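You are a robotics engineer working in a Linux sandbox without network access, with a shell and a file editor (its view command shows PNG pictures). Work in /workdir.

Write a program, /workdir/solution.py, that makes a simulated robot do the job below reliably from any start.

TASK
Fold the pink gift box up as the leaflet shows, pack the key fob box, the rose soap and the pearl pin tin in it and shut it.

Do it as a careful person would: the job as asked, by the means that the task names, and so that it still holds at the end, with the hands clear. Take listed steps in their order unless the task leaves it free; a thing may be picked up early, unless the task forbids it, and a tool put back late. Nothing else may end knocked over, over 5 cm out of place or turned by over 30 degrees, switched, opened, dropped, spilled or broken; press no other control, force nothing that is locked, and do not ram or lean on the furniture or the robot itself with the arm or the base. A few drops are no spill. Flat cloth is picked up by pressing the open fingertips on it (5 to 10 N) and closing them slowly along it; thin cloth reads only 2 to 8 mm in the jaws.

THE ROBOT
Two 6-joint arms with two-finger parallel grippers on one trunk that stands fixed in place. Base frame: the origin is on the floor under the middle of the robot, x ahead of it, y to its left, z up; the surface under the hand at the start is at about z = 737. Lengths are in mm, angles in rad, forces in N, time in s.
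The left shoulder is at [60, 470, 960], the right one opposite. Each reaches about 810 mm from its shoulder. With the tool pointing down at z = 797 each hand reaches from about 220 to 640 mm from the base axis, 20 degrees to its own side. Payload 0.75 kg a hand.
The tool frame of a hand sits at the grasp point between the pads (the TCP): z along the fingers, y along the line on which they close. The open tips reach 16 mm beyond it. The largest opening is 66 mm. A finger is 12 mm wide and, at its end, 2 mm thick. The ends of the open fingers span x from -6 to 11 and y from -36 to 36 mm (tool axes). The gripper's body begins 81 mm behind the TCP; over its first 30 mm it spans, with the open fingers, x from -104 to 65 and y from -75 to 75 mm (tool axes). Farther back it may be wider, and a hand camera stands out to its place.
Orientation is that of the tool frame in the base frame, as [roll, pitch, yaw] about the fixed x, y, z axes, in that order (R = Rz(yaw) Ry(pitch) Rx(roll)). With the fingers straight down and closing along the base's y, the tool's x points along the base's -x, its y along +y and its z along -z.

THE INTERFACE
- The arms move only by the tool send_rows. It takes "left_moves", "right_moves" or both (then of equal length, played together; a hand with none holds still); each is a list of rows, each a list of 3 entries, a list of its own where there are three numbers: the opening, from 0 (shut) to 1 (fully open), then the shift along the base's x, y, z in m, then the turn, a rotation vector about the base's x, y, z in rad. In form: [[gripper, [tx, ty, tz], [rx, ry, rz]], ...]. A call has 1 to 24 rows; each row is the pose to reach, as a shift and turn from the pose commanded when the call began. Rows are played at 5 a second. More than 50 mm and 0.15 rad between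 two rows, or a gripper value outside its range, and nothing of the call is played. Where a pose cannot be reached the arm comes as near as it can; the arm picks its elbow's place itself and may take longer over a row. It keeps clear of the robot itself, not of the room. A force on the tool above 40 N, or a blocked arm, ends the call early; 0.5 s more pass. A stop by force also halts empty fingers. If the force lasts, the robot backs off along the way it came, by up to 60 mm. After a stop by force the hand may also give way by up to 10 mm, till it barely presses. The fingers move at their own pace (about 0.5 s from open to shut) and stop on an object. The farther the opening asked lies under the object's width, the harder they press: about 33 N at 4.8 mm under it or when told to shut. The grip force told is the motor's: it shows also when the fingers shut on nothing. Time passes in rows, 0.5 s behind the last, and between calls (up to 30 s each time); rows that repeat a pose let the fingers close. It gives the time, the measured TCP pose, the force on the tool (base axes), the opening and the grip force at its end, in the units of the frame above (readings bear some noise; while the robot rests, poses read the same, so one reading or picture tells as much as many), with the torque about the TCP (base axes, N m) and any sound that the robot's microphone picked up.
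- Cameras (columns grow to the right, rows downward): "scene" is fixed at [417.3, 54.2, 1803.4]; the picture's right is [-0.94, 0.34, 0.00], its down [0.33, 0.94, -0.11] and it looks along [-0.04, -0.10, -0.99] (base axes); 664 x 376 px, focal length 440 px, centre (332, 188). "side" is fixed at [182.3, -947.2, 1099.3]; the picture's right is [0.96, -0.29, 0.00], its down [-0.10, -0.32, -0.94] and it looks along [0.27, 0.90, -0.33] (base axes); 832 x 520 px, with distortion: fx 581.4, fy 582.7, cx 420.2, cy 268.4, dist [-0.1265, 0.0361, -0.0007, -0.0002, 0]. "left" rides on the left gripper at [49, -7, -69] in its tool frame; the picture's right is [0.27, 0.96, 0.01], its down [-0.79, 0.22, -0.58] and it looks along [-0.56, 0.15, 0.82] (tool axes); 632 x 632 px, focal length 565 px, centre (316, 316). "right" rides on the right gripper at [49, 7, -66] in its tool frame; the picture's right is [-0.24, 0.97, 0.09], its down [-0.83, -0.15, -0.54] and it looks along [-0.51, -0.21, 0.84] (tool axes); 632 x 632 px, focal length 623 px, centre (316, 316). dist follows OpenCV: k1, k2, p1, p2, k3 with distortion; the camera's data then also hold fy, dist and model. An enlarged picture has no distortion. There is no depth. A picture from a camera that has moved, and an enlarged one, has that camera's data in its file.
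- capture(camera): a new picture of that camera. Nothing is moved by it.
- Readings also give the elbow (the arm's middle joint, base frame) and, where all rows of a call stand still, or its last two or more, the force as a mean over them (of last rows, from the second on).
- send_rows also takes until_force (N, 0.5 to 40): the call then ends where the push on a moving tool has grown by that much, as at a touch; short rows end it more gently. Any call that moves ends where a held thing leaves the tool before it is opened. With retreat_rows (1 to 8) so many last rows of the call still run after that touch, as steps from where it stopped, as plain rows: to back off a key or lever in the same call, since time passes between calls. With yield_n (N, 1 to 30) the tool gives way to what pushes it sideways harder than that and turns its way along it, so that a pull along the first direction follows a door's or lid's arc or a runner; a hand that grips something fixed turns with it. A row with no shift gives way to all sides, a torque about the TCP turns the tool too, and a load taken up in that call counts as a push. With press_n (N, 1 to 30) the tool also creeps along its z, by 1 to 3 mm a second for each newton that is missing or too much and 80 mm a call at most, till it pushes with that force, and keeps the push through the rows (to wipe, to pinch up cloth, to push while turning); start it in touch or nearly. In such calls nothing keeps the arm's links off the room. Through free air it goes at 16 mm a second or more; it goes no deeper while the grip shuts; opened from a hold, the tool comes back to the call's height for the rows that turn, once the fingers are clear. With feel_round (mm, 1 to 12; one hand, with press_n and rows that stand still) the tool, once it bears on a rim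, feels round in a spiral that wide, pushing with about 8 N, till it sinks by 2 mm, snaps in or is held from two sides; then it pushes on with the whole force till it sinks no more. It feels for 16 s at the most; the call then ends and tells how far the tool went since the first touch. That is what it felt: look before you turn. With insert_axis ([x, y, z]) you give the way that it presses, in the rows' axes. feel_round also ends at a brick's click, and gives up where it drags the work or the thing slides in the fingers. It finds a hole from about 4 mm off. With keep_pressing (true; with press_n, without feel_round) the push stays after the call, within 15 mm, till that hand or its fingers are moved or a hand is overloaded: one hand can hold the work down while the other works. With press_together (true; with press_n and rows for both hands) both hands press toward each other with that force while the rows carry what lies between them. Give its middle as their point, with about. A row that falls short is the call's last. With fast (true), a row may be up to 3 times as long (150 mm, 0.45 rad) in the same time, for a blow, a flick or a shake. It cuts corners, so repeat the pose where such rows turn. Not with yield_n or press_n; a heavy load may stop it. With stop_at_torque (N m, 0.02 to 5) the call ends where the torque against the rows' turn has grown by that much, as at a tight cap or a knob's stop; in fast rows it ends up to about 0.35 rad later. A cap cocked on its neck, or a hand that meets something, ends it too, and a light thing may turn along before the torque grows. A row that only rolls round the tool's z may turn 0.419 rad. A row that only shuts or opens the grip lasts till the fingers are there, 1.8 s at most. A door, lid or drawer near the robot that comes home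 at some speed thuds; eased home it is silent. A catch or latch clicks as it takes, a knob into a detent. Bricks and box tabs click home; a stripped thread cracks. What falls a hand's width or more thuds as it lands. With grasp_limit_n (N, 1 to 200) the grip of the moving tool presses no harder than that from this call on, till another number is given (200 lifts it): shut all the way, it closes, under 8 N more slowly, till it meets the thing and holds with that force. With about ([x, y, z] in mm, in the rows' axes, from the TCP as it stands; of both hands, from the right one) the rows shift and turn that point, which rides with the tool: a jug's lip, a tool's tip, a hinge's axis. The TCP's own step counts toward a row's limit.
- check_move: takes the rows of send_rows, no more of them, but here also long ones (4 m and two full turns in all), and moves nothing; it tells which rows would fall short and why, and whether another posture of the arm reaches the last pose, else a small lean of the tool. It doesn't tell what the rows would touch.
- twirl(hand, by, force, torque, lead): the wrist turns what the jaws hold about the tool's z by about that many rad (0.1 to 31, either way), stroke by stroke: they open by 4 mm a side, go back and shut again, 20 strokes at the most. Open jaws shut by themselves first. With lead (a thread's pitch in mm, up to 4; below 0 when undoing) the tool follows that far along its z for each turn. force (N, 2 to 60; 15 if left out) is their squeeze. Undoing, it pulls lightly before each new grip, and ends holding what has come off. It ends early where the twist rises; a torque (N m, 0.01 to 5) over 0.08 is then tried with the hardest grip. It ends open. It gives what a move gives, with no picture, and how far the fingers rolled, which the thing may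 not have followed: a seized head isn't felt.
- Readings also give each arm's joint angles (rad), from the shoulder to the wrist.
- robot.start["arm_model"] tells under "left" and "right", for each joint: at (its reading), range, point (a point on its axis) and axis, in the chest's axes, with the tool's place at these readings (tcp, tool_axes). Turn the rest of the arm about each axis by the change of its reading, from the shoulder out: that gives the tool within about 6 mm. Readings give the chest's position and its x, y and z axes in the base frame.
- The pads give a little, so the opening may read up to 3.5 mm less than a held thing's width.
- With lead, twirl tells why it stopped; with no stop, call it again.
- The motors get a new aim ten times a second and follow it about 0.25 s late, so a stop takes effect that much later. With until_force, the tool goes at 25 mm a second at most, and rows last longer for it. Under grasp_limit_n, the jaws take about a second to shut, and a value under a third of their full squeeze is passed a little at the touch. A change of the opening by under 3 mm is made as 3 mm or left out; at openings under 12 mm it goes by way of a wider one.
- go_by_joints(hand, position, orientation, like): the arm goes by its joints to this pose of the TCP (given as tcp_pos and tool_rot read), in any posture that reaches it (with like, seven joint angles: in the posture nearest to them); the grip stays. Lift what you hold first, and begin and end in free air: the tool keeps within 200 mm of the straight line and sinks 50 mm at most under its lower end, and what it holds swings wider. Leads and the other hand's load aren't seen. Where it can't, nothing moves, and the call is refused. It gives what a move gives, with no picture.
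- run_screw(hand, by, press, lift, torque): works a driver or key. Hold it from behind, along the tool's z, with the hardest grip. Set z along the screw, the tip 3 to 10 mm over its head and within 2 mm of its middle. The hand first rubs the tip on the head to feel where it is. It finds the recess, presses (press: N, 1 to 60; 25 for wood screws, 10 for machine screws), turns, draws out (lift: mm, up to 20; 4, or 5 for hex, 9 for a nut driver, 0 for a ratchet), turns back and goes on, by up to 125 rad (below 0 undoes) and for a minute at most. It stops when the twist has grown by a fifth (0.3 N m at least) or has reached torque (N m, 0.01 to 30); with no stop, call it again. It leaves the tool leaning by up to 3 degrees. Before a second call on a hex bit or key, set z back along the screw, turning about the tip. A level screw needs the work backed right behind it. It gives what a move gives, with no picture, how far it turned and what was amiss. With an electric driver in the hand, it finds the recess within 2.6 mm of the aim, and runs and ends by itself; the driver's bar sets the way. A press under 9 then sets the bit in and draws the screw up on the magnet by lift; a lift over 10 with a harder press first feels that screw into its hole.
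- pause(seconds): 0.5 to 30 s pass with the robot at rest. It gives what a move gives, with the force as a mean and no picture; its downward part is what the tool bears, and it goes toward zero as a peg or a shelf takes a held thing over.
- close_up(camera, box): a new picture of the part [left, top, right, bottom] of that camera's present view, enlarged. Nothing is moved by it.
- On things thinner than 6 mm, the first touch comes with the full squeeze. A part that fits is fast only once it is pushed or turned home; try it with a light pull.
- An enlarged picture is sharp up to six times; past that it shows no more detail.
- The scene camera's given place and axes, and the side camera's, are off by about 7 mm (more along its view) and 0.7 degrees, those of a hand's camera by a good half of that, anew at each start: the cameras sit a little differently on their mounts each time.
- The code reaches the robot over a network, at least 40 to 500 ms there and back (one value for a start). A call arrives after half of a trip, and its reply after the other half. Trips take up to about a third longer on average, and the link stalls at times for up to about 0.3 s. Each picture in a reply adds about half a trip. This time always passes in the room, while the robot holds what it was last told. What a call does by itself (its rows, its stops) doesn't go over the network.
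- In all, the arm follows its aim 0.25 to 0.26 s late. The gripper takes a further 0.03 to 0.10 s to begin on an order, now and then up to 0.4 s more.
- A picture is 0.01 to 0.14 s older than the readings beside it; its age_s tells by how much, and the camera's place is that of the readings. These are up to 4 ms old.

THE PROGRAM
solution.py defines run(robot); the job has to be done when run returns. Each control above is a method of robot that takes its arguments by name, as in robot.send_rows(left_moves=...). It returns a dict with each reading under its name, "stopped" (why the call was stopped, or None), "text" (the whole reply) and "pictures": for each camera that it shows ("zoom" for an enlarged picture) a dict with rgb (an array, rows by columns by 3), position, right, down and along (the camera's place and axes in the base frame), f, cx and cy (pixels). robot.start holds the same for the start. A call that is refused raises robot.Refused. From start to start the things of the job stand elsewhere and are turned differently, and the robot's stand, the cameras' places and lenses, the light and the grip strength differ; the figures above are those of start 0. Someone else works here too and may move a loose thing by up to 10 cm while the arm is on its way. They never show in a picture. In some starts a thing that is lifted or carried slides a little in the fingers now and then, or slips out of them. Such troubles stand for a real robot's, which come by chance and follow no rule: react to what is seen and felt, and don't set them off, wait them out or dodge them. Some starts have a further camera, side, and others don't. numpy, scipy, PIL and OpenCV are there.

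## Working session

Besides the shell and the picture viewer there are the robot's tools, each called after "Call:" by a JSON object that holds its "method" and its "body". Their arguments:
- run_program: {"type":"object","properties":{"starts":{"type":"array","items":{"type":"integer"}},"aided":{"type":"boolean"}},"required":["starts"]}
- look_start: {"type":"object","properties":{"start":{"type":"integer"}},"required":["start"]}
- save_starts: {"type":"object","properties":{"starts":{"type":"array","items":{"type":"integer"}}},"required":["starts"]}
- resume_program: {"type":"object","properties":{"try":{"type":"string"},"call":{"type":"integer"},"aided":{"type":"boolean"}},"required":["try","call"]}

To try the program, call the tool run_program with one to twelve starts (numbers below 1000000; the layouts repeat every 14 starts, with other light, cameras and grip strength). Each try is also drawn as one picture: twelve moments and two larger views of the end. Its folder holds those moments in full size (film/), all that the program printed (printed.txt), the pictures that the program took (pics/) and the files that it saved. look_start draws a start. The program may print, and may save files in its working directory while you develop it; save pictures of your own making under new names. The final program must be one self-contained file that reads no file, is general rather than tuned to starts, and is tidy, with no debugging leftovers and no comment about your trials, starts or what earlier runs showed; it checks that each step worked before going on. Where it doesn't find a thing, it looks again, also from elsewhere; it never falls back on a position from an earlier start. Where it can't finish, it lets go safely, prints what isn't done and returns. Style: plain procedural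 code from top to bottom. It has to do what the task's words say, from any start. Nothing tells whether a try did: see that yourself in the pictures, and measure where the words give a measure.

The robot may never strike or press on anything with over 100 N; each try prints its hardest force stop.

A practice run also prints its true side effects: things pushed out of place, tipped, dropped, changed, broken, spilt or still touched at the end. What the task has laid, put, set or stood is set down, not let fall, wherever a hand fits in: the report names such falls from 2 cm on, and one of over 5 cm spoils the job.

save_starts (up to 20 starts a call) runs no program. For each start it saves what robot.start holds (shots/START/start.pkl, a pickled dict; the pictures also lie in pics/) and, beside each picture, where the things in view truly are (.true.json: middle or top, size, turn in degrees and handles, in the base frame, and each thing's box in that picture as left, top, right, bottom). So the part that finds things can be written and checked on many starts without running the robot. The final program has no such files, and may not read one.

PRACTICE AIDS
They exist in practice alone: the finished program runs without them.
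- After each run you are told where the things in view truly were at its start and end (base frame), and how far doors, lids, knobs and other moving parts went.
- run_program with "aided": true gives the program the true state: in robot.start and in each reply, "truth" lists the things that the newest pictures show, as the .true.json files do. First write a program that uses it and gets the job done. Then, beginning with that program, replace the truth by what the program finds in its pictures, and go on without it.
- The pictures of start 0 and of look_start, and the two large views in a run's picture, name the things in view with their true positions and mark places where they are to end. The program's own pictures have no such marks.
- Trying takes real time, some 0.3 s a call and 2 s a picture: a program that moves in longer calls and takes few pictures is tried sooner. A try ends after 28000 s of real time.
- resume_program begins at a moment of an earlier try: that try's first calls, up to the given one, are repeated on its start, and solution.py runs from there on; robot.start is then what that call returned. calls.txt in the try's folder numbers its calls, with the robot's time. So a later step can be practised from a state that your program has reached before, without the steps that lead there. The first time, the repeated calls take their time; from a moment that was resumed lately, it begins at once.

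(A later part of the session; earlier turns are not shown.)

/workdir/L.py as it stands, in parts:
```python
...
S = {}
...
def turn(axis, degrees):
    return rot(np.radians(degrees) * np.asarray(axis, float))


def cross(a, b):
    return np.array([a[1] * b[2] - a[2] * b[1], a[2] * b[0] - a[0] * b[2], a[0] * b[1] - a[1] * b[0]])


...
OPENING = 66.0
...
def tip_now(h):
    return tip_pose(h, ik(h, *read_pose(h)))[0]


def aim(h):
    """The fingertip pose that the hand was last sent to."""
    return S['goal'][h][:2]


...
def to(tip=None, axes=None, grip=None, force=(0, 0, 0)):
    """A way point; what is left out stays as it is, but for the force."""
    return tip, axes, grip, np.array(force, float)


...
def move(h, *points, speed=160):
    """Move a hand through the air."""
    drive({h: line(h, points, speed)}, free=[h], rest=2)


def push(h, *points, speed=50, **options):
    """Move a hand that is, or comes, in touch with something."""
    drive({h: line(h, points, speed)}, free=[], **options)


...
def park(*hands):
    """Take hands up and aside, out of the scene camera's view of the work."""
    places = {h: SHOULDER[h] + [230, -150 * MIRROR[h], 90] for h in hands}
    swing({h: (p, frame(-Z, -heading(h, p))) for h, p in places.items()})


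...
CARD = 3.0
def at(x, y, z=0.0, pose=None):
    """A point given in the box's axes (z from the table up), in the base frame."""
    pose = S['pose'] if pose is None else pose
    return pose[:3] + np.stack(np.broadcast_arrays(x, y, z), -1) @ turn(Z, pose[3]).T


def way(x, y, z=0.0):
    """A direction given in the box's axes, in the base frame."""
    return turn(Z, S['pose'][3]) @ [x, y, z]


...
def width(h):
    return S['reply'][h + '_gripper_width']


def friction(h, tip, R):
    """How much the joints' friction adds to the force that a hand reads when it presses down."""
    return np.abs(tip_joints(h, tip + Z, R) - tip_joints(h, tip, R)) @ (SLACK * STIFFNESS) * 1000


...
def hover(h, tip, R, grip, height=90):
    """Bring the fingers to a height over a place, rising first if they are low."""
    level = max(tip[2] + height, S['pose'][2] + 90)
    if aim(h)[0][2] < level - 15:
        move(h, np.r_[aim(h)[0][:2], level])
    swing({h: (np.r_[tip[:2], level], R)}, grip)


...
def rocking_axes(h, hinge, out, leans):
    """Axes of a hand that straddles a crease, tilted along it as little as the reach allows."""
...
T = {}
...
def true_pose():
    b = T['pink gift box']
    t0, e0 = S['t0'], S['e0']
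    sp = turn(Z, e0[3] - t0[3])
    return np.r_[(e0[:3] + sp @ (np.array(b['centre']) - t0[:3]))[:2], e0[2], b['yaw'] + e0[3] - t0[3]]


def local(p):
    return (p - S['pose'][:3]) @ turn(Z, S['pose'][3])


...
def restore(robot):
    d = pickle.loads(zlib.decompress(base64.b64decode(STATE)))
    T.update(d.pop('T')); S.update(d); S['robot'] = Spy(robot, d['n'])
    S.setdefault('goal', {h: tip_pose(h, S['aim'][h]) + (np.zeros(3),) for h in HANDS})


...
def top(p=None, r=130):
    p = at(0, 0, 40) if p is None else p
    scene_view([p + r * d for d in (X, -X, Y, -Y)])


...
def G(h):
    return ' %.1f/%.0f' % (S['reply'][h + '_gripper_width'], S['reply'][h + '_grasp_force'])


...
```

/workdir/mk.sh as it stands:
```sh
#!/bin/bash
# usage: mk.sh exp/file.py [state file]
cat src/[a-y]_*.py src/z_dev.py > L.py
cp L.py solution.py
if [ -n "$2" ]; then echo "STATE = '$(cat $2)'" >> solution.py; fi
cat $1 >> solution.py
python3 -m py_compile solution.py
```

```bash
cd /workdir && cat src/c_see.py src/d_cal.py
```

```text
# ---------------------------------------------------------------- pictures

def view_of(reply, name):
    """A reply's picture with its camera; a hand's camera also in the tool's axes."""
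    pic = reply['pictures'][name]
    axes = Rotation.from_matrix(np.column_stack([pic['right'], pic['down'], pic['along']])).as_matrix()
    rgb = cv2.GaussianBlur(np.asarray(pic['rgb'], np.float32), (0, 0), 0.9)
    return dict(rgb=rgb, place=np.array(pic['position'], float), axes=axes, f=pic['f'],
                centre=np.array([pic['cx'], pic['cy']]) - 0.5, hidden=np.zeros(rgb.shape[:2], np.float32))


def shifted(view, change):
    """The view from a camera moved by change[:3] (mm) and turned by change[3:] (degrees)."""
    return dict(view, place=view['place'] + change[:3], axes=rot(np.radians(change[3:])) @ view['axes'])


def scene_view(points=None):
    """A picture by the scene camera, enlarged on these points if there are any."""
    if points is None:
        view = view_of(S['robot'].capture(camera='scene'), 'scene')
    else:
        whole = shifted(view_of(S['robot'].start, 'scene'), S['scene']) if 'whole' not in S else shifted(S['whole'], S['scene'])
        size = np.array(whole['rgb'].shape[1::-1])
        uv = project(whole, np.asarray(points))
        half = np.minimum(size * np.max((np.ptp(uv, axis=0) + 16) / size) / 2, size / 2)
        middle = np.clip((uv.min(0) + uv.max(0)) / 2, half, size - half)
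        box = np.r_[middle - half, middle + half].round().astype(int).tolist()
        view = view_of(S['robot'].close_up(camera='scene', box=box), 'zoom')
    return shifted(view, S['scene'])


def hand_view(h):
    """A picture by a hand's camera, placed where the calibration says."""
    view = view_of(S['robot'].capture(camera=h), h)
    p, R = read_pose(h)
    place, axes = S['mount'].setdefault(h, (R.T @ (view['place'] - p), R.T @ view['axes']))
    q = ik(h, p, R)
    p, R = fk(h, q + S['offset'][h])
    return dict(view, place=p + R @ place, axes=R @ axes, joints=q)


def project(view, points):
    d = (points - view['place']) @ view['axes']
    return d[..., :2] / np.maximum(d[..., 2:], 1) * view['f'] + view['centre']


def sample(image, uv, outside=0):
    uv = np.clip(uv, -9e3, 9e3).astype(np.float32)
    return cv2.remap(image, uv[..., 0], uv[..., 1], cv2.INTER_LINEAR, borderValue=outside)


def from_above(view, corner, shape, step, z):
    """The picture laid on the level z: rows run along the base's x, columns along its y."""
    x, y = np.meshgrid(corner[0] + step * np.arange(shape[0]), corner[1] + step * np.arange(shape[1]), indexing='ij')
    return sample(view['rgb'], project(view, np.dstack([x, y, np.full(x.shape, z)])))


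def pinkness(rgb):
    return (rgb[..., 0] - rgb[..., 1]) / (rgb[..., 0] + rgb[..., 1] + 20)


def find_edges(view, points, along, outward, reach):
    """Where the card's pink ends near each point: (found, pixel, pixel normal)."""
    uv = project(view, points)
    n = (project(view, points + along) - uv)[:, ::-1] * [1, -1]
    n /= np.linalg.norm(n, axis=1, keepdims=True) + 1e-9
    n *= np.sign(np.sum(n * (project(view, points + outward) - uv), 1, keepdims=True))
    steps = np.arange(-reach - 5, reach + 6)
    rays = uv[:, None] + steps[None, :, None] * n[:, None]
    rgb, seen = sample(view['rgb'], rays), sample(view['hidden'], rays, 1) < 0.01
    red = rgb[..., 0]
    fall = -np.gradient(red, axis=1) * 2
    edge = np.zeros_like(seen)
    edge[:, 3:-3] = seen[:, :-6] & seen[:, 6:] & (pinkness(rgb)[:, :-6] > 0.03) & (red[:, 6:] < 0.85 * red[:, :-6])
    score = fall * edge * (1 - 0.5 * np.abs(steps) / steps[-1])
    i, j = np.arange(len(uv)), np.clip(score.argmax(1), 1, len(steps) - 2)
    a, b, c = fall[i, j - 1], fall[i, j], fall[i, j + 1]
    fine = np.clip(0.5 * (a - c) / np.minimum(a - 2 * b + c, -1e-3), -1, 1)
    return score[i, j] > 10, uv + n * (steps[j] + fine)[:, None], n


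# ---------------------------------------------------------------- the flat blank, and calibration on it

# Half of the blank's outline and one of its slots: x across, y from the inner wall to the lid's flap.
OUTLINE = [(0, -192.5), (29.3, -192.5), (33, -195.5), (62.5, -195.5), (66, -192.5), (80.7, -192.5), (83.7, -141),
           (83.7, -135.5), (88, -135.5), (88, -84), (90, -84), (90, -138.3), (127.5, -138.3), (137.5, -119),
           (137.5, -79.5), (139.5, -79.5), (139.5, 79.5), (137.5, 79.5), (137.5, 119), (127.5, 138.3), (90, 138.3),
           (90, 79.5), (86.5, 79.5), (86.5, 136), (83, 136), (83, 141.5), (91, 143.5), (100, 149), (109, 159),
           (118, 173), (127, 190.5), (127, 264), (83, 282), (83, 288.5), (77.5, 288.5), (66, 333.5), (0, 333.5)]
SLOT = [(29.5, -78), (29.5, -73), (66, -73), (66, -78), (29.5, -78)]
BLANK = np.array(OUTLINE + [(-x, y) for x, y in OUTLINE[::-1]])
CARD = 3.0


def at(x, y, z=0.0, pose=None):
    """A point given in the box's axes (z from the table up), in the base frame."""
    pose = S['pose'] if pose is None else pose
    return pose[:3] + np.stack(np.broadcast_arrays(x, y, z), -1) @ turn(Z, pose[3]).T


def way(x, y, z=0.0):
    """A direction given in the box's axes, in the base frame."""
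    return turn(Z, S['pose'][3]) @ [x, y, z]


def blank_edges(pose):
    """Points on the upper rim of the flat blank, with the directions along it and outward."""
    rows = []
    for chain in (np.array(OUTLINE), np.array(SLOT)):
        for a, b in zip(chain[:-1], chain[1:]):
            n, d = int(np.linalg.norm(b - a) / 4), unit(b - a)
            rows += [[a + (b - a) * (k + 0.5) / n, d, [d[1], -d[0]]] for k in range(n)]
    rows = np.concatenate([rows, np.array(rows) * [-1, 1]])
    rows = np.dstack([rows, np.zeros(rows.shape[:2])]) @ turn(Z, pose[3]).T
    return rows[:, 0] + pose[:3] + CARD * Z, rows[:, 1], rows[:, 2]


def fit_camera(view, pose, reaches, doubt):
    """The change of a camera that lays the blank's rim on the picture, and how many points then fit."""
    points, along, outward = blank_edges(pose)
    change, fitting = np.zeros(6), 0
    for reach in reaches:
        found, uv, n = find_edges(shifted(view, change), points, along, outward, reach)

        def misses(c):
            miss = np.sum((project(shifted(view, c), points[found]) - uv[found]) * n[found], 1) * 6 / reach
            return np.r_[np.sign(miss) * np.sqrt(np.log1p(miss**2)), c / doubt]
        result = least_squares(misses, change, max_nfev=25)
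        change, fitting = result.x, np.sum(np.abs(result.fun[:-6]) < 1)
    return change, fitting if fitting > 0.85 * found.sum() else 0


def find_blank(table):
    """Pose (x, y, z, yaw in degrees) of the flat blank as the scene camera has it."""
    step, corner = 5, np.array([-100, -750])
    pink = pinkness(from_above(scene_view(), corner, (230, 290), step, table))
    pink = np.clip(pink / 0.06, -0.5, 1).astype(np.float32)
    best = (0, None)
    for yaw in range(0, 360, 3):
        shape = at(*(BLANK - [0, 70]).T, pose=np.array([0, 0, 0, yaw]))[:, 1::-1] / step + 62
        inside = cv2.fillPoly(np.zeros((125, 125), np.float32), [shape.round().astype(np.int32)], 1)
        match = cv2.matchTemplate(pink, 2 * inside - cv2.dilate(inside, np.ones((9, 9))), cv2.TM_CCORR) / inside.sum()
        if match.max() > best[0]:
            middle = corner + (np.array(np.unravel_index(match.argmax(), match.shape)) + 62) * step
            best = (match.max(), np.r_[at(0, -70, pose=np.r_[middle, table, yaw]), yaw])
    if best[0] < 0.55:
        raise RuntimeError('the flat box is not to be seen')
    pose = best[1]
    view = scene_view(at(*BLANK.T, pose=pose))
    for reach in (14, 8, 4):
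        found, uv, n = find_edges(view, *blank_edges(pose), reach)
        flat = (blank_edges(pose)[0][found] - pose[:3]) @ turn(Z, pose[3])

        def misses(p):
            return np.sum((project(view, at(*flat.T, pose=np.insert(p, 2, table))) - uv[found]) * n[found], 1)
        pose = np.insert(least_squares(misses, np.delete(pose, 2), loss='cauchy', f_scale=reach / 4).x, 2, table)
    return pose, view


def calibration_poses(h):
    """Poses, leaning and rolled in various ways, from which a hand's camera looks at the blank."""
    view = view_of(S['robot'].start, h)
    p, R = read_pose(h, S['robot'].start)
    place, look = R.T @ (view['place'] - p), R.T @ view['axes'] @ unit([0, -0.22, 1])
    end = min((-100, 130), key=lambda y: np.linalg.norm(at(0, y) - SHOULDER[h]))
    poses = []
    for ahead, aside, roll in ((0.1, 0, 0), (0.6, 0.4, 50), (0.1, -0.4, 70), (0.7, -0.1, 0), (0.1, 0.4, -50), (0.5, -0.4, -70)):
        choices = []
        for x in (-60, 0, 60):
            for y in (0.6 * end, end, 1.4 * end):
                out = heading(h, at(x, y))
                R = frame(ahead * out + aside * cross(Z, out) - Z, turn(Z, roll) @ -out)
                tip = at(x, y) - R @ (look * 270 + place - TIP)
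                tip[2] = max(tip[2], S['pose'][2] + 110)
                off_blank = max(0, abs((tip - at(0, 0)) @ way(1, 0)) - 60) / 100
                choices.append((strain(h, tip, R) + off_blank + max(0, 330 - tip[0]) / 70 + abs(y - end) / 300, tip, R))
        cost, tip, R = min(choices, key=lambda c: c[0])
        if strain(h, tip, R) < 1 and tip[0] > 260:
            poses.append((tip, R))
    return poses


def finger_corners(h, views):
    """Pixels of the open fingers' foremost corners, with their places in the tool's axes."""
    brightest = np.max([v['rgb'].max(2) for v in views], 0)
    dark = cv2.morphologyEx((brightest < 0.55 * np.median(brightest[:150])).astype(np.uint8), cv2.MORPH_OPEN, np.ones((3, 3)))
    S['fingers'][h] = cv2.dilate(dark, np.ones((11, 11))).astype(np.float32)
    mounted = dict(views[0], place=S['mount'][h][0], axes=S['mount'][h][1])
    pixels = np.argwhere(dark)[:, ::-1]
    pairs = []
    for side in (-1, 1):
        corner = TIP + [5, side * (OPENING / 2 + 0.4), 0]
        uv = project(mounted, corner)
        onward = sum(unit(uv - project(mounted, corner + d)) for d in ([-1, 0, 0], [0.15, 0.6 * side, -1]))
        near = pixels[np.linalg.norm(pixels - uv, axis=1) < 110]
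        if len(near) > 200:
            found = near[np.argsort(near @ onward)[-3:]].mean(0)
            if np.all(np.abs(found - mounted['centre']) < mounted['centre'] - 6):
                pairs.append((corner, found))
    return pairs


def calibrate(pose, scene):
    """Look at the blank with both hands, and find the errors of the joints and of all cameras."""
    sights, corners = {}, {}
    for h in HANDS:
        views = []
        for tip, R in calibration_poses(h):
            swing({h: (tip, R)}, grip=1.0)
            views.append(hand_view(h))
        park(h)
        corners[h], sights[h] = finger_corners(h, views), []
        for view in views:
            view['hidden'] = S['fingers'][h]
            fits = [fit_camera(view, pose, reaches + (18, 10, 6, 4), np.repeat([12, 3], 3)) for reaches in ((100, 70, 50, 30), (60, 30))]
            change, fitting = max(fits, key=lambda f: f[1])
            if fitting > 60:
                sights[h].append(shifted(view, change))
        if len(sights[h]) < 3:
            raise RuntimeError('the %s hand does not see the flat box well' % h)

    def unpack(v):
        arms = dict(zip(HANDS, v[4:].reshape(2, 12)))
        mounts = {h: (S['mount'][h][0] + a[6:9], rot(np.radians(a[9:])) @ S['mount'][h][1]) for h, a in arms.items()}
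        return pose + v[:4], {h: np.radians(a[:6]) for h, a in arms.items()}, mounts

    def misses(v):
        true_pose, offsets, mounts = unpack(v)
        spin = turn(Z, v[3])
        out = [v / np.r_[12, 12, 5, 0.8, np.tile([1.8, 1.2, 1.2, 2.5, 2, 2.5, 5, 5, 5, 0.4, 0.4, 0.4], 2)]]
        for h in HANDS:
            place, axes = mounts[h]
            for view in sights[h]:
                p, R = fk(h, view['joints'] + offsets[h])
                seen = spin @ view['axes'] @ axes.T
                out.append(true_pose[:3] + spin @ (view['place'] - pose[:3]) - seen @ place - p)
                out.append(np.degrees(rvec(seen @ R.T)) / 0.4)
            for corner, uv in corners[h]:
                out.append((project(dict(sights[h][0], place=place, axes=axes), corner) - uv) / 2.5)
        return np.concatenate(out)
    result = least_squares(misses, np.zeros(28), loss='soft_l1', f_scale=2)
    S['pose'], S['offset'], S['mount'] = unpack(result.x)
    S['debug'] = result.x, result.fun[28:], {h: (len(sights[h]), len(corners[h])) for h in HANDS}  # DEV
    spin = turn(Z, result.x[3])
    moved = np.r_[S['pose'][:3] + spin @ (scene['place'] - pose[:3]) - scene['place'], 0, 0, result.x[3]]
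    points = blank_edges(S['pose'])
    found, uv, n = find_edges(shifted(scene, moved), *points, 6)

    def scene_misses(c):
        miss = np.sum((project(shifted(scene, c), points[0][found]) - uv[found]) * n[found], 1)
        return np.r_[miss, c / np.repeat([8, 0.7], 3)]
    S['scene'] = S['scene'] + least_squares(scene_misses, moved, loss='soft_l1').x
```

```bash
cd /workdir && cat src/f_fold.py src/z_dev.py sheet.py exp/e14.py
```

```text
# ---------------------------------------------------------------- folding

def width(h):
    return S['reply'][h + '_gripper_width']


def friction(h, tip, R):
    """How much the joints' friction adds to the force that a hand reads when it presses down."""
    return np.abs(tip_joints(h, tip + Z, R) - tip_joints(h, tip, R)) @ (SLACK * STIFFNESS) * 1000


def easy_axes(h, places, across=None):
    """Axes, as upright as the reach allows, in which a hand gets to all these places."""
    out = heading(h, np.mean(places, axis=0))
    choices = []
    for lean in np.arange(0, 1.01, 0.1):
        for x in [-out] if across is None else [cross(across, Z), cross(Z, across)]:
            R = frame(lean * out - Z, x)
            choices.append((max(strain(h, p, R) for p in places) + lean / 2, R))
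    return min(choices, key=lambda c: c[0])[1]


def hover(h, tip, R, grip, height=90):
    """Bring the fingers to a height over a place, rising first if they are low."""
    level = max(tip[2] + height, S['pose'][2] + 90)
    if aim(h)[0][2] < level - 15:
        move(h, np.r_[aim(h)[0][:2], level])
    swing({h: (np.r_[tip[:2], level], R)}, grip)


def slide_blank(goal, spots):
    """Press on the flat blank with both hands and draw it to another pose."""
    change = goal - S['pose']
    change[3] = (change[3] + 180) % 360 - 180
    steps = np.linspace(0, 1, 3 + int(max(np.linalg.norm(change[:2]) / 6, abs(change[3]) / 2)))
    paths = {h: [at(*spots[h], CARD, pose=S['pose'] + t * change) for t in steps] for h in HANDS}
    for h, path in paths.items():
        hover(h, path[0], easy_axes(h, path), 0)
        move(h, path[0] + 12 * Z)
    together(**{h: [paths[h][0], to(force=-7 * Z)] for h in HANDS})
    together(150, **{h: [to(p, force=-7 * Z) for p in paths[h]] for h in HANDS})
    together(**{h: [to(), tip_now(h) + 10 * Z] for h in HANDS})
    S['pose'] = goal


def rocking_axes(h, hinge, out, leans):
    """Axes of a hand that straddles a crease, tilted along it as little as the reach allows."""
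    crease = cross(out, Z)
    choices = []
    for tilt in np.radians(np.arange(-30, 31, 5)):
        for x in (crease, -crease):
            R = frame(np.sin(tilt) * crease - np.cos(tilt) * Z, x)
            worst = max(strain(h, hinge + turn(crease, a) @ (25 * out), turn(crease, a) @ R) for a in leans)
            choices.append((2 * worst**2 + abs(tilt) + 0.3 * (x @ heading(h, hinge)), R))
    return min(choices, key=lambda c: c[0])[1]


def pinch_up(h, hinge, out, length, R):
    """Raise a flat flap with one hand, and end holding it upright between the fingers.

    One finger stands on the card inside the crease, the other squeezes the flap's cut edge,
    and the hand rocks on the first. Each rock leaves the flap higher between the fingers."""
    crease, press = cross(out, Z), -min(19, 27 - friction(h, hinge, R)) * Z
    level = CARD + 5 * abs(R[2, 0])

    def rocked(a, foot, gap, grip=None, force=press):
        return to(foot + turn(crease, a) @ out * gap / 2, turn(crease, a) @ R, grip, force)
    foot = hinge - out * ((OPENING - length) / 2 + 1.5) + level * Z
    tip, axes = rocked(-3, foot, OPENING)[:2]
    hover(h, tip, axes, 1)
    move(h, tip + 25 * Z)
    move(h, tip + 10 * Z)
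    push(h, tip, to(force=press))
    tr('down %.0f' % press[2], h)  # DEV
    for lean in S['leans']:
        push(h, to(grip=(length - 3) / OPENING, force=press), rest=5, grasp_limit_n=S['squeeze'])
        gap = width(h)
        foot = foot + out * ((tip_now(h) - foot) @ out - gap / 2)
        tr('shut' + G(h))  # DEV
        push(h, rocked(-3, foot - out * S['pull'], gap), speed=25)
        tr('pull' + G(h), h)  # DEV
        for part in np.array_split(np.arange(-2, lean + 1, 2), 1 + lean // 8):
            push(h, *[rocked(a, foot - out * (S['pull'] + a / 3), gap) for a in part], grasp_limit_n=S['squeeze'] - 1 + part[-1] / 100)
            tr('rock' + G(h), h)  # DEV
        foot = foot + out * ((tip_now(h) - foot) @ out - gap / 2 * np.cos(np.radians(lean)))
        push(h, rocked(lean, foot, gap), rocked(lean, foot, OPENING, 1), *[rocked(a, foot, OPENING) for a in np.linspace(lean, -3, 3 + lean // 3)])
        tr('back' + G(h), h)  # DEV
    return foot


# ---------------------------------------------------------------- DEV helpers
import pickle, base64, zlib, re
np.set_printoptions(suppress=True, precision=1, linewidth=170)
T = {}
SHORT = {'left side': 'Ls', 'right side': 'Rs', 'left front ear': 'Lfe', 'right front ear': 'Rfe', 'left back ear': 'Lbe', 'right back ear': 'Rbe',
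         'front wall': 'fw', 'wall top': 'top', 'inner wall': 'in', 'back wall': 'bw', 'lid': 'lid', 'left lid wing': 'Lw', 'right lid wing': 'Rw', 'lid flap': 'flap'}


class Spy:
    def __init__(self, robot, n=0):
        self.r = robot; self.n = n; self.start = robot.start; self.Refused = robot.Refused; self.eat(robot.start)
    def eat(self, r):
        if r.get('truth') is not None:
            T['fresh'] = set()
            for x in r['truth']:
                k = x['name'].replace('pink gift box ', ''); T[k] = x; T['fresh'].add(k)
        for l in r.get('text', '').split('\n'):
            if l and not re.match(r'(time|left_|right_|chest|left joints|right joints)', l) and 'pictures' in r and not r['pictures']: print('   [%d] %s' % (self.n, l[:200]))
    def __getattr__(self, k):
        def f(**kw):
            self.n += 1
            r = getattr(self.r, k)(**kw); self.eat(r)
            if 'short by' in r.get('text', ''): print([(m, [(round(g, 2), (np.array(t) * 1000).round(1).tolist(), np.round(w, 3).tolist()) for g, t, w in kw[m][:3]]) for m in kw if 'moves' in m], r['right_joint angles'])
            return r
        return f


def true_pose():
    b = T['pink gift box']
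    t0, e0 = S['t0'], S['e0']
    sp = turn(Z, e0[3] - t0[3])
    return np.r_[(e0[:3] + sp @ (np.array(b['centre']) - t0[:3]))[:2], e0[2], b['yaw'] + e0[3] - t0[3]]


def local(p):
    return (p - S['pose'][:3]) @ turn(Z, S['pose'][3])


def tr(tag='', *hands):
    s = ''
    if 'pink gift box' in T:
        s = ' '.join('%s%s%.1f' % (v, '=' if k in T['fresh'] else '~', T[k]['now']) for k, v in SHORT.items() if k in T and abs(T[k]['now']) >= 1)
        if 't0' in S:
            p = true_pose(); s += ' box%s %.0f t%s' % (local(p[:3])[:2].round(0), (p[3] - S['pose'][3] + 180) % 360 - 180, T['pink gift box']['tilt'])
    for h in hands:
        s += ' | %s %s e%s F%s' % (h[0], local(tip_now(h)), local(tip_now(h)) - local(aim(h)[0]), (np.array(S['reply'][h + '_contact_force']) @ turn(Z, S['pose'][3])).round(0))
    print('[%d]' % S['robot'].n, tag, s)


def save(name):
    d = {k: v for k, v in S.items() if k not in ('robot', 'reply')}
    d['T'] = T; d['n'] = S['robot'].n
    d['reply'] = {k: v for k, v in S['reply'].items() if k != 'pictures'}
    open(name + '.state', 'w').write(base64.b64encode(zlib.compress(pickle.dumps(d))).decode())
    print('SAVED', name, 'call', d['n'])


def restore(robot):
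    d = pickle.loads(zlib.decompress(base64.b64decode(STATE)))
    T.update(d.pop('T')); S.update(d); S['robot'] = Spy(robot, d['n'])
    S.setdefault('goal', {h: tip_pose(h, S['aim'][h]) + (np.zeros(3),) for h in HANDS})


def dev_begin(robot):
    robot = Spy(robot)
    begin(robot)
    w = view_of(robot.start, 'scene'); w['rgb'] = np.zeros(w['rgb'].shape, np.uint8); S['whole'] = w
    if 'side' in robot.start['pictures']:
        w = view_of(robot.start, 'side'); w['rgb'] = None; w['hidden'] = None; S['sidecam'] = w
    return robot


def mark_truth():
    if 'pink gift box' in T:
        b = T['pink gift box']
        S['t0'], S['e0'] = np.r_[b['centre'], b['yaw']], S['pose'].copy()
        print('pose', S['pose'], 'true', S['t0'], b['foot_top_z'])


def side(p=None, r=130):
    p = at(0, 0, 40) if p is None else p
    v = S['sidecam']; uv = project(v, p); w = r * v['f'] / np.linalg.norm(p - v['place'])
    S['robot'].close_up(camera='side', box=[int(max(0, uv[0] - w * 1.6)), int(max(0, uv[1] - w)), int(min(832, uv[0] + w * 1.6)), int(min(520, uv[1] + w))])


def top(p=None, r=130):
    p = at(0, 0, 40) if p is None else p
    scene_view([p + r * d for d in (X, -X, Y, -Y)])


def load(path):
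    d = pickle.loads(zlib.decompress(base64.b64decode(open(path).read())))
    T.update(d.pop('T')); S.update(d)


def qs(h, p, R):
    print('   q', h, np.degrees(tip_joints(h, p, R)).round(0), 'strain %.2f' % strain(h, p, R))


def G(h):
    return ' %.1f/%.0f' % (S['reply'][h + '_gripper_width'], S['reply'][h + '_grasp_force'])


def prologue(robot):
    robot = dev_begin(robot)
    S['scene'] = np.zeros(6)
    park(*HANDS)
    S['pose'], view = find_blank(737)
    calibrate(S['pose'], view)
    x, f, n = S.pop('debug'); print(n, np.abs(f).max())
    mark_truth(); save('cal')


import sys,glob,cv2,numpy as np
# sheet.py RUN [first_call] [cols] [width] [pattern]
run=sorted(glob.glob('runs/'+sys.argv[1]+'*'))[-1]
a=sys.argv[2] if len(sys.argv)>2 else '1'
cols=int(sys.argv[3]) if len(sys.argv)>3 else 3
w=int(sys.argv[4]) if len(sys.argv)>4 else 560
fs=sorted(glob.glob(run+'/pics/*'+(sys.argv[5] if len(sys.argv)>5 else '')+'*.png'),key=lambda f:int(f.split('/')[-1].split('_')[0]))
num=lambda f:int(f.split('/')[-1].split('_')[0])
if ',' in a: fs=[f for f in fs if str(num(f)) in a.split(',')]
elif a.startswith('-'): fs=fs[int(a):]
elif ':' in a: fs=[f for f in fs if int(a.split(':')[0])<=num(f)<=int(a.split(':')[1])]
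else: fs=[f for f in fs if num(f)>=int(a)]
h=int(w*.625);ims=[]
for f in fs:
    im=cv2.imread(f);s=min(w/im.shape[1],h/im.shape[0]);im=cv2.resize(im,None,fx=s,fy=s,interpolation=cv2.INTER_AREA)[:h,:w]
    o=np.zeros((h,w,3),np.uint8);o[:im.shape[0],:im.shape[1]]=im;cv2.putText(o,f.split('/')[-1][:-4],(4,16),0,.55,(0,255,255),2);ims.append(o)
while len(ims)%cols: ims.append(np.zeros((h,w,3),np.uint8))
cv2.imwrite('v/a.png',np.vstack([np.hstack(ims[i:i+cols]) for i in range(0,len(ims),cols)]))
print(run,len(fs))
def run(robot):
    restore(robot)
    for h, x, y, ox, oy, L, sq, leans, pull in (('right', -86.5, 65, -1, 0, 53, 12, (24,), 15), ('right', 86.5, 45, 1, 0, 53, 12, (24,), 15),
            ('right', -82.1, 228, -1, 0, 45, 12, (24,), 15), ('right', 82.1, 228, 1, 0, 45, 12, (24,), 10),
            ('right', 0, 287.2, 0, 1, 46.3, 12, (24,), 10), ('left', 0, -141.2, 0, -1, 51.3, 12, (24,), 10)):
        S['squeeze'], S['leans'], S['pull'] = sq, leans, pull
        R = rocking_axes(h, at(x, y), way(ox, oy), (-3, 20, 45))
        print('FLAP', x, y, sq, leans, 'tilt', np.degrees(np.arcsin(R[2, 0])).round())
        pinch_up(h, at(x, y), way(ox, oy), L, R)
        push(h, to(), aim(h)[0] + 30 * Z); top(r=300); tr('done'); S['pose'] = true_pose()
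```

View /workdir/start0/pics/000_side.png

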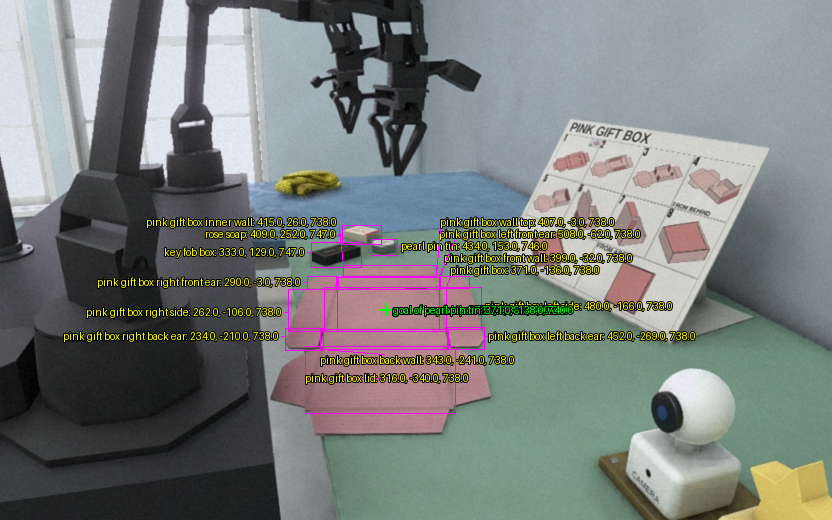

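View /workdir/start0/pics/000_scene.png

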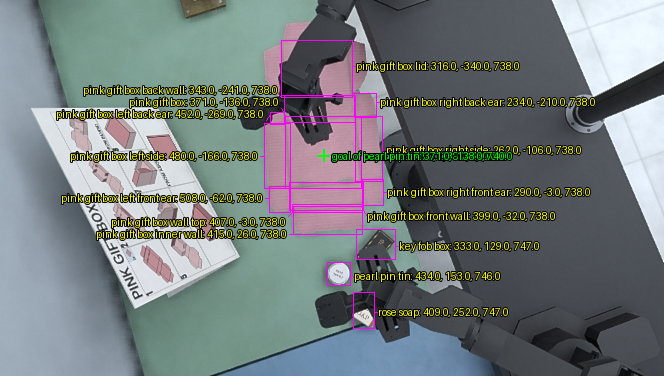

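```bash
cd /workdir && cat runs/029_start4/printed.txt | cut -c1-220 | head -80; cat shots/4/pics/*scene*.true.json | head -c 5000; ls shots/4 shots/4/pics
```

```text
FLAP -86.5 65 12 (24,) tilt -10.0
[46] down -19  box[0. 0.] 0 t0 | r [-112.8   64.6    2.8] e[-1.3 -0.4  0.7] F[ 3.  2. 22.]
[47] shut 57.5/10  box[-3.  0.] 0 t0
[48] pull 54.0/9  box[4. 3.] -2 t0 | r [-105.3   71.4    3.1] e[-7.   6.4  0.7] F[-3. -0. 14.]
[49] rock 53.0/9 Ls=6.4 box[7. 4.] -2 t0 | r [-102.3   73.2    6.1] e[-5.4  8.2  0.2] F[-10.  -6.  14.]
[50] rock 52.8/9 Ls=13.8 box[11.  6.] -2 t0 | r [-97.2  75.3   9.7] e[-3.4 10.3 -0.1] F[-10.  -6.  13.]
[51] rock 49.0/0  box[13.  7.] -2 t0 | r [-92.7  75.7  11.9] e[-1.8 10.7 -0.9] F[-8. -5. 13.]
[52] rock 48.8/0  box[14.  8.] -2 t0 | r [-90.   76.2  14.1] e[-2.1 11.2 -1.4] F[-8. -6. 12.]
[53] back 64.5/0  box[15.  7.] -2 t0 | r [-101.1   75.8    3. ] e[-4.4 10.8  0.9] F[12. 11. 26.]
[55] done  box[15.  7.] -2 t0
FLAP 86.5 45 12 (24,) tilt -5.0
[60] down -19  box[0. 0.] 0 t0 | r [111.9  47.    3. ] e[0.4 2.  1.3] F[-1.  0. 27.]
[61] shut 58.8/10  box[3. 0.] 0 t0
[62] pull 58.8/10  box[ 1. -1.] 0 t0 | r [111.8  45.3   3.1] e[13.3  0.3  1.2] F[12. 12. 30.]
[63] rock 58.5/9 Rs=8.1 box[-1. -2.] 0 t0 | r [109.5  44.1   6.7] e[12.4 -0.9  1.2] F[11. 11. 30.]
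[64] rock 58.0/10 Rs=16.7 box[-3. -4.] -1 t0 | r [106.   41.9  10.7] e[12.2 -3.1  1.1] F[10.  9. 30.]
[65] rock 57.5/10 Rs=22.8 box[-5. -5.] -1 t0 | r [103.2  40.7  13.5] e[12.1 -4.3  1. ] F[12. 11. 30.]
[66] rock 57.0/9 Rs=29.2 box[-7. -6.] -1 t0 | r [99.8 39.2 16.1] e[11.8 -5.8  0.7] F[12. 11. 30.]
[67] back 65.8/0 Rs=9.7 box[-7. -3.] -1 t0 | r [107.9  44.5   3.1] e[ 2.  -0.5  1.4] F[-2. -7. 14.]
[69] done Rs=9.7 box[-7. -3.] -1 t0
FLAP -82.1 228 12 (24,) tilt 10.0
[74] down -19 Rs=9.7 box[0. 0.] 0 t0 | r [-102.9  228.     2.3] e[ 0.1 -0.   0.1] F[ 2.  2. 30.]
[75] shut 56.0/10 Rs=9.7 box[-3.  1.] 1 t0
[76] pull 53.5/9 Rs=9.7 box[3. 1.] 0 t0 | r [-96.3 229.5   2.9] e[-6.9  1.5  0.5] F[-10.  -3.  12.]
[77] rock 52.8/8 Rs=9.7 Lw=7.6 box[7. 2.] 0 t0 | r [-91.6 230.2   5.6] e[-3.6  2.2 -0.2] F[-7. -3. 12.]
[78] rock 42.8/0 Rs=9.7 box[8. 1.] 0 t0 | r [-84.6 230.3   7.9] e[ 0.3  2.3 -1.8] F[-5. -2. 10.]
[79] rock 42.2/0 Rs=9.7 box[9. 1.] 0 t0 | r [-82.  230.5  10.5] e[ 0.1  2.5 -2. ] F[-6. -3. 10.]
[80] rock 42.2/0 Rs=9.7 box[10.  2.] -1 t0 | r [-78.2 230.3  12.4] e[ 0.8  2.3 -2.8] F[-7. -1. 10.]
[81] back 65.2/0 Rs=9.7 box[13. -1.] -1 t0 | r [-86.3 228.    2.2] e[-0.7 -0.   0.1] F[ 8.  6. 26.]
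[83] done Rs=9.7 box[13. -1.] -1 t0
FLAP 82.1 228 12 (24,) tilt 10.0
[88] down -16 Rs=9.7 box[0. 0.] 0 t0 | r [103.1 227.2   2.9] e[ 0.  -0.8  0.8] F[ 2.  0. 32.]
[89] shut 54.0/10 Rs=9.7 box[2. 1.] -1 t0
[90] pull 53.8/10 Rs=9.7 box[1. 0.] -1 t0 | r [105.1 226.1   2.4] e[ 8.4 -1.9 -0.1] F[12.  7. 26.]
[91] rock 53.2/9 Rs=9.7 Rw=8.3 box[-3. -1.] -1 t0 | r [101.  224.9   5.5] e[ 5.7 -3.1 -0.3] F[12.  6. 24.]
[92] rock 42.5/0 Rs=9.7 box[-5. -1.] -1 t0 | r [ 93.7 224.1   7.8] e[ 1.5 -3.9 -1.7] F[ 8.  3. 20.]
[93] rock 41.8/0 Rs=9.7 box[-5. -1.] -1 t0 | r [ 92.1 224.2   9.8] e[ 2.7 -3.8 -2.4] F[10.  4. 23.]
[94] rock 41.0/0 Rs=9.7 box[-5. -1.] -1 t0 | r [ 90.9 224.3  12.1] e[ 4.5 -3.7 -2.7] F[12.  5. 24.]
[95] back 66.0/0 Rs=9.7 box[-9. -3.] 0 t0 | r [ 98.2 223.7   2.9] e[-1.  -4.3  0.8] F[-1. -3.  8.]
[97] done Rs=9.7 box[-9. -3.] 0 t0
FLAP 0 287.2 12 (24,) tilt 5.0
[102] down -17 Rs=9.7 box[0. 0.] 0 t0 | r [ -0.6 308.    1.9] e[-0.6 -0.9  0.2] F[ 2.  0. 24.]
[103] shut 49.5/9 Rs=9.7 box[-0.  4.] 0 t0
[104] pull 49.5/10 Rs=9.7 box[-0.  3.] 0 t0 | r [ -2.1 309.6   1.6] e[-2.1  8.5 -0.6] F[ 5. 10. 23.]
[105] rock 49.0/9 Rs=9.7 flap=8.1 box[-1. -0.] 0 t0 | r [ -3.5 306.8   4.7] e[-3.5  7.1 -0.5] F[ 7. 10. 23.]
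[106] rock 48.8/10 Rs=9.7 flap=16.9 box[-1. -2.] 0 t0 | r [ -5.1 303.7   8.3] e[-5.1  7.1 -0.3] F[ 7. 10. 25.]
[107] rock 48.2/9 Rs=9.7 flap=23.3 box[-2. -4.] 0 t0 | r [ -6.3 301.2  10.7] e[-6.3  7.3 -0.4] F[ 8. 12. 26.]
[108] rock 47.8/10 Rs=9.7 flap=30.1 box[-3. -6.] 0 t0 | r [ -8.1 297.1  13. ] e[-8.1  6.1 -0.5] F[ 6.  9. 27.]
[109] back 65.8/1 Rs=9.7 flap=10.6 box[ -2. -10.] 0 t0 | r [ -4.5 306.8   2. ] e[-4.5 -0.7  0.2] F[-5. -0.  7.]
[111] done Rs=9.7 flap=10.6 box[ -2. -10.] 0 t0
FLAP 0 -141.2 12 (24,) tilt -20.0
[115] down -18 Rs=9.7 flap=10.6 box[1. 0.] 0 t0 | l [  -0.3 -165.5    3.9] e[-0.3 -0.2  0.9] F[-3.  3. 22.]
[116] shut 59.5/10 Rs=9.7 flap=10.6 box[-1. -5.] 0 t0
[117] pull 59.2/10 Rs=9.7 flap=10.6 box[-2. -5.] 1 t0 | l [  -1.2 -167.4    3.7] e[-1.2 -9.3  0.6] F[  9. -11.  28.]
[118] rock 59.0/9 Rs=9.7 top=4.3 in=4.2 flap=10.6 box[-3. -3.] 1 t0 | l [  -1.8 -165.8    7.3] e[-1.8 -9.   0.6] F[ 10. -13.  29.]
[119] rock 58.8/9 Rs=9.7 top=8.2 in=8.4 flap=10.6 box[-5. -1.] 1 t0 | l [  -3.4 -162.5   11.2] e[-3.4 -9.   0.3] F[ 10. -12.  28.]
[120] rock 58.2/9 Rs=9.7 top=11.4 in=11.9 flap=10.6 box[-7.  1.] 1 t0 | l [  -5.  -159.2   14.2] e[-5.  -8.5  0.3] F[ 10. -14.  28.]
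[121] rock 57.8/10 Rs=9.7 top=14.1 in=15.5 flap=10.6 box[-7.  3.] 1 t0 | l [  -6.1 -155.7   16.9] e[-6.1 -8.1  0.1] F[ 10. -12.  30.]
[122] back 65.5/0 Rs=9.7 flap=10.6 box[-4.  1.] 1 t0 | l [  -1.6 -164.9    3.9] e[-1.6 -3.4  0.9] F[-5.  6. 11.]
[124] done Rs=9.7 flap=10.6 box[-4.  1.] 1 t0
{"time_s": 0.0, "things": [{"name": "pink gift box", "centre": [395.0, -13.0, 735.0], "size": [173.0, 163.0, 3.0], "yaw": -179.0, "tilt": 0, "foot_top_z": [734.0, 737.0], "box": [340, 151, 438, 252]}, {"name": "key fob box", "centre": [404.0, 385.0, 743.0], "size": [84.0, 44.0, 19.0], "yaw": 174.0, "tilt": 0, "foot_top_z": [734.0, 753.0], "box": [211, 100, 249, 142]}, {"name": "pink gift box inside", "top": [395.0, -15.0, 737.0], "size": [146.0, 126.0], "yaw": -179.0}, {"name": "rose soap", "centre": [523.0, 276.0, 743.0], "size": [70.0, 46.0, 20.0], "yaw": -164.0, "tilt": 0, "foot_top_z": [734.0, 753.0], "box": [284, 78, 309, 112]}, {"name": "pearl pin tin", "centre": [251.0, 241.0, 743.0], "size": [52.0, 52.0, 19.0], "yaw": 58.0, "tilt": 0, "foot_top_z": [734.0, 752.0], "box": [244, 197, 269, 221]}, {"name": "pink gift box right side", "centre": [282.0, -16.0, 735.0], "moves": "turns", "axis": [-0.02, 1.0, 0.0], "pivot": [308.0, -15.0, 735.0], "now": -0.0, "shut_open": [90.0, 0.0], "box": [331, 222, 407, 273]}, {"name": "pink gift box front wall", "centre": [393.0, 95.0, 735.0], "moves": "turns", "axis": [1.0, 0.02, 0.0], "pivot": [393.0, 68.0, 735.0], "now": -0.0, "shut_open": [90.0, 0.0], "box": [317, 141, 371, 221]}, {"name": "pink gift box right front ear", "centre": [280.0, 92.0, 735.0], "handles": [[283.0, 115.0, 735.0]], "moves": "turns", "axis": [1.0, 0.02, 0.0], "pivot": [279.0, 63.0, 735.0], "now": -0.0, "shut_open": [90.0, 0.0], "box": [308, 212, 340, 243]}, {"name": "pink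 gift box wall top", "centre": [392.0, 125.0, 735.0], "moves": "turns", "axis": [1.0, 0.02, 0.0], "pivot": [392.0, 121.0, 735.0], "now": -0.0, "shut_open": [90.0, 0.0], "box": [315, 141, 349, 210]}, {"name": "pink gift box back wall", "centre": [397.0, -121.0, 735.0], "moves": "turns", "axis": [-1.0, -0.02, 0.0], "pivot": [397.0, -95.0, 735.0], "now": -0.0, "shut_open": [90.0, 0.0], "box": [408, 180, 460, 262]}, {"name": "pink gift box inner wall", "centre": [391.0, 154.0, 735.0], "handles": [[391.0, 173.0, 735.0]], "moves": "turns", "axis": [1.0, 0.02, 0.0], "pivot": [392.0, 128.0, 735.0], "now": -0.0, "shut_open": [90.0, 0.0], "box": [295, 134, 346, 208]}, {"name": "pink gift box right back ear", "centre": [284.0, -123.0, 735.0], "handles": [[289.0, -146.0, 735.0]], "moves": "turns", "axis": [-1.0, -0.02, 0.0], "pivot": [283.0, -94.0, 735.0], "now": 0.0, "shut_open": [90.0, 0.0], "box": [398, 252, 432, 280]}, {"name": "pink gift box left side", "centre": [508.0, -11.0, 735.0], "moves": "turns", "axis": [0.02, -1.0, 0.0], "pivot": [481.0, -11.0, 735.0], "now": -0.0, "shut_open": [90.0, 0.0], "box": [372, 130, 446, 179]}, {"name": "pink gift box left front ear", "centre": [506.0, 97.0, 735.0], "handles": [[494.0, 119.0, 735.0]], "moves": "turns", "axis": [1.0, 0.02, 0.0], "pivot": [507.0, 68.0, 735.0], "now": -0.0, "shut_open": [90.0, 0.0], "box": [348, 124, 381, 150]}, {"name": "pink gift box left back ear", "centre": [510.0, -118.0, 735.0], "handles": [[500.0, -141.0, 735.0]], "moves": "turns", "axis": [-1.0, -0.02, 0.0], "pivot": [510.0, -89.0, 735.0], "now": 0.0, "shut_open": [90.0, 0.0], "box": [437, 159, 468, 189]}, {"name": "pink gift box lid", "centre": [399.0, -224.0, 735.0], "moves": "turns", "axis": [-1.0, -0.02, 0.0], "pivot": [398.0, -148.0, 735.0], "now": 0.0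, "shut_open": [90.0, 0.0], "box": [448, 191, 524, 289]}]}shots/4:
pics
start.pkl

shots/4/pics:
000_left.json
000_left.png
000_left.true.json
000_right.json
000_right.png
000_right.true.json
000_scene.json
000_scene.png
000_scene.true.json
000_side.json
000_side.png
000_side.true.json
```

```bash
cd /workdir && cat > exp/e15.py <<'EOF'
def trial(h, x, y, lean0, squeeze, pressing, top_angle=13):
    hinge, out, length = at(x, y), way(np.sign(x), 0), 53
    R = rocking_axes(h, hinge, out, (-3, 20, 40))
    crease, press = cross(out, Z), -pressing * Z
    level = CARD + 5 * abs(R[2, 0])
    def rocked(a, foot, gap, grip=None, force=press):
        return to(foot + turn(crease, a) @ out * gap / 2, turn(crease, a) @ R, grip, force)
    foot = hinge - out * 9 + level * Z
    tip, axes = rocked(lean0, foot, OPENING)[:2]
    if np.linalg.norm(aim(h)[0] - tip) > 50:
        hover(h, tip, axes, 1)
    move(h, to(tip + 10 * Z, axes, 1))
    s = '%s %d %d lean %.1f sq %d pr %d tilt %.0f fr %.0f:' % (h[0], x, y, lean0, squeeze, pressing, np.degrees(np.arcsin(R[2, 0])), friction(h, tip, R))
    try:
        push(h, tip, to(force=press))
        s += ' Fz %.0f' % S['reply'][h + '_contact_force'][2]
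        push(h, to(grip=(length - 3) / OPENING, force=press), rest=5, grasp_limit_n=squeeze)
        gap = width(h)
        s += G(h)
        foot = foot + out * ((tip_now(h) - foot) @ out - gap / 2)
        k = 'left side' if x < 0 else 'right side'
        for part in np.array_split(np.arange(lean0 + 1, top_angle + .1, 1.5), 2):
            push(h, *[rocked(a, foot, gap) for a in part], grasp_limit_n=squeeze - 1 + part[-1] / 100)
            s += ' |' + G(h) + ' %.1f Fz %.0f' % (T[k]['now'], S['reply'][h + '_contact_force'][2])
        push(h, rocked(5, foot, gap), rocked(2, foot, gap, 1, 0 * Z))
    except RuntimeError as e:
        s += ' STOP'
    push(h, to(grip=1), tip_now(h) + 15 * Z)
    p = true_pose()
    print(s, 'box', local(p[:3])[:2].round()); S['pose'] = p


def run(robot):
    restore(robot)
    top(r=300)
    for h, x, y in (('right', -86.5, 60), ('right', 86.5, 40), ('left', -86.5, -60), ('left', 86.5, -40)):
        for lean0, sq, pr in ((-3, 14, 21), (-2, 14, 21), (-1, 14, 21), (-2, 11, 21), (-2, 17, 21), (-2, 9, 21)):
            trial(h, x, y, lean0, sq, pr)
        if x > 0:
            move(h, aim(h)[0] + 80 * Z); park(h)
EOF
./mk.sh exp/e15.py runs/027_start4/slid.state
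```

```text
(no output)
```

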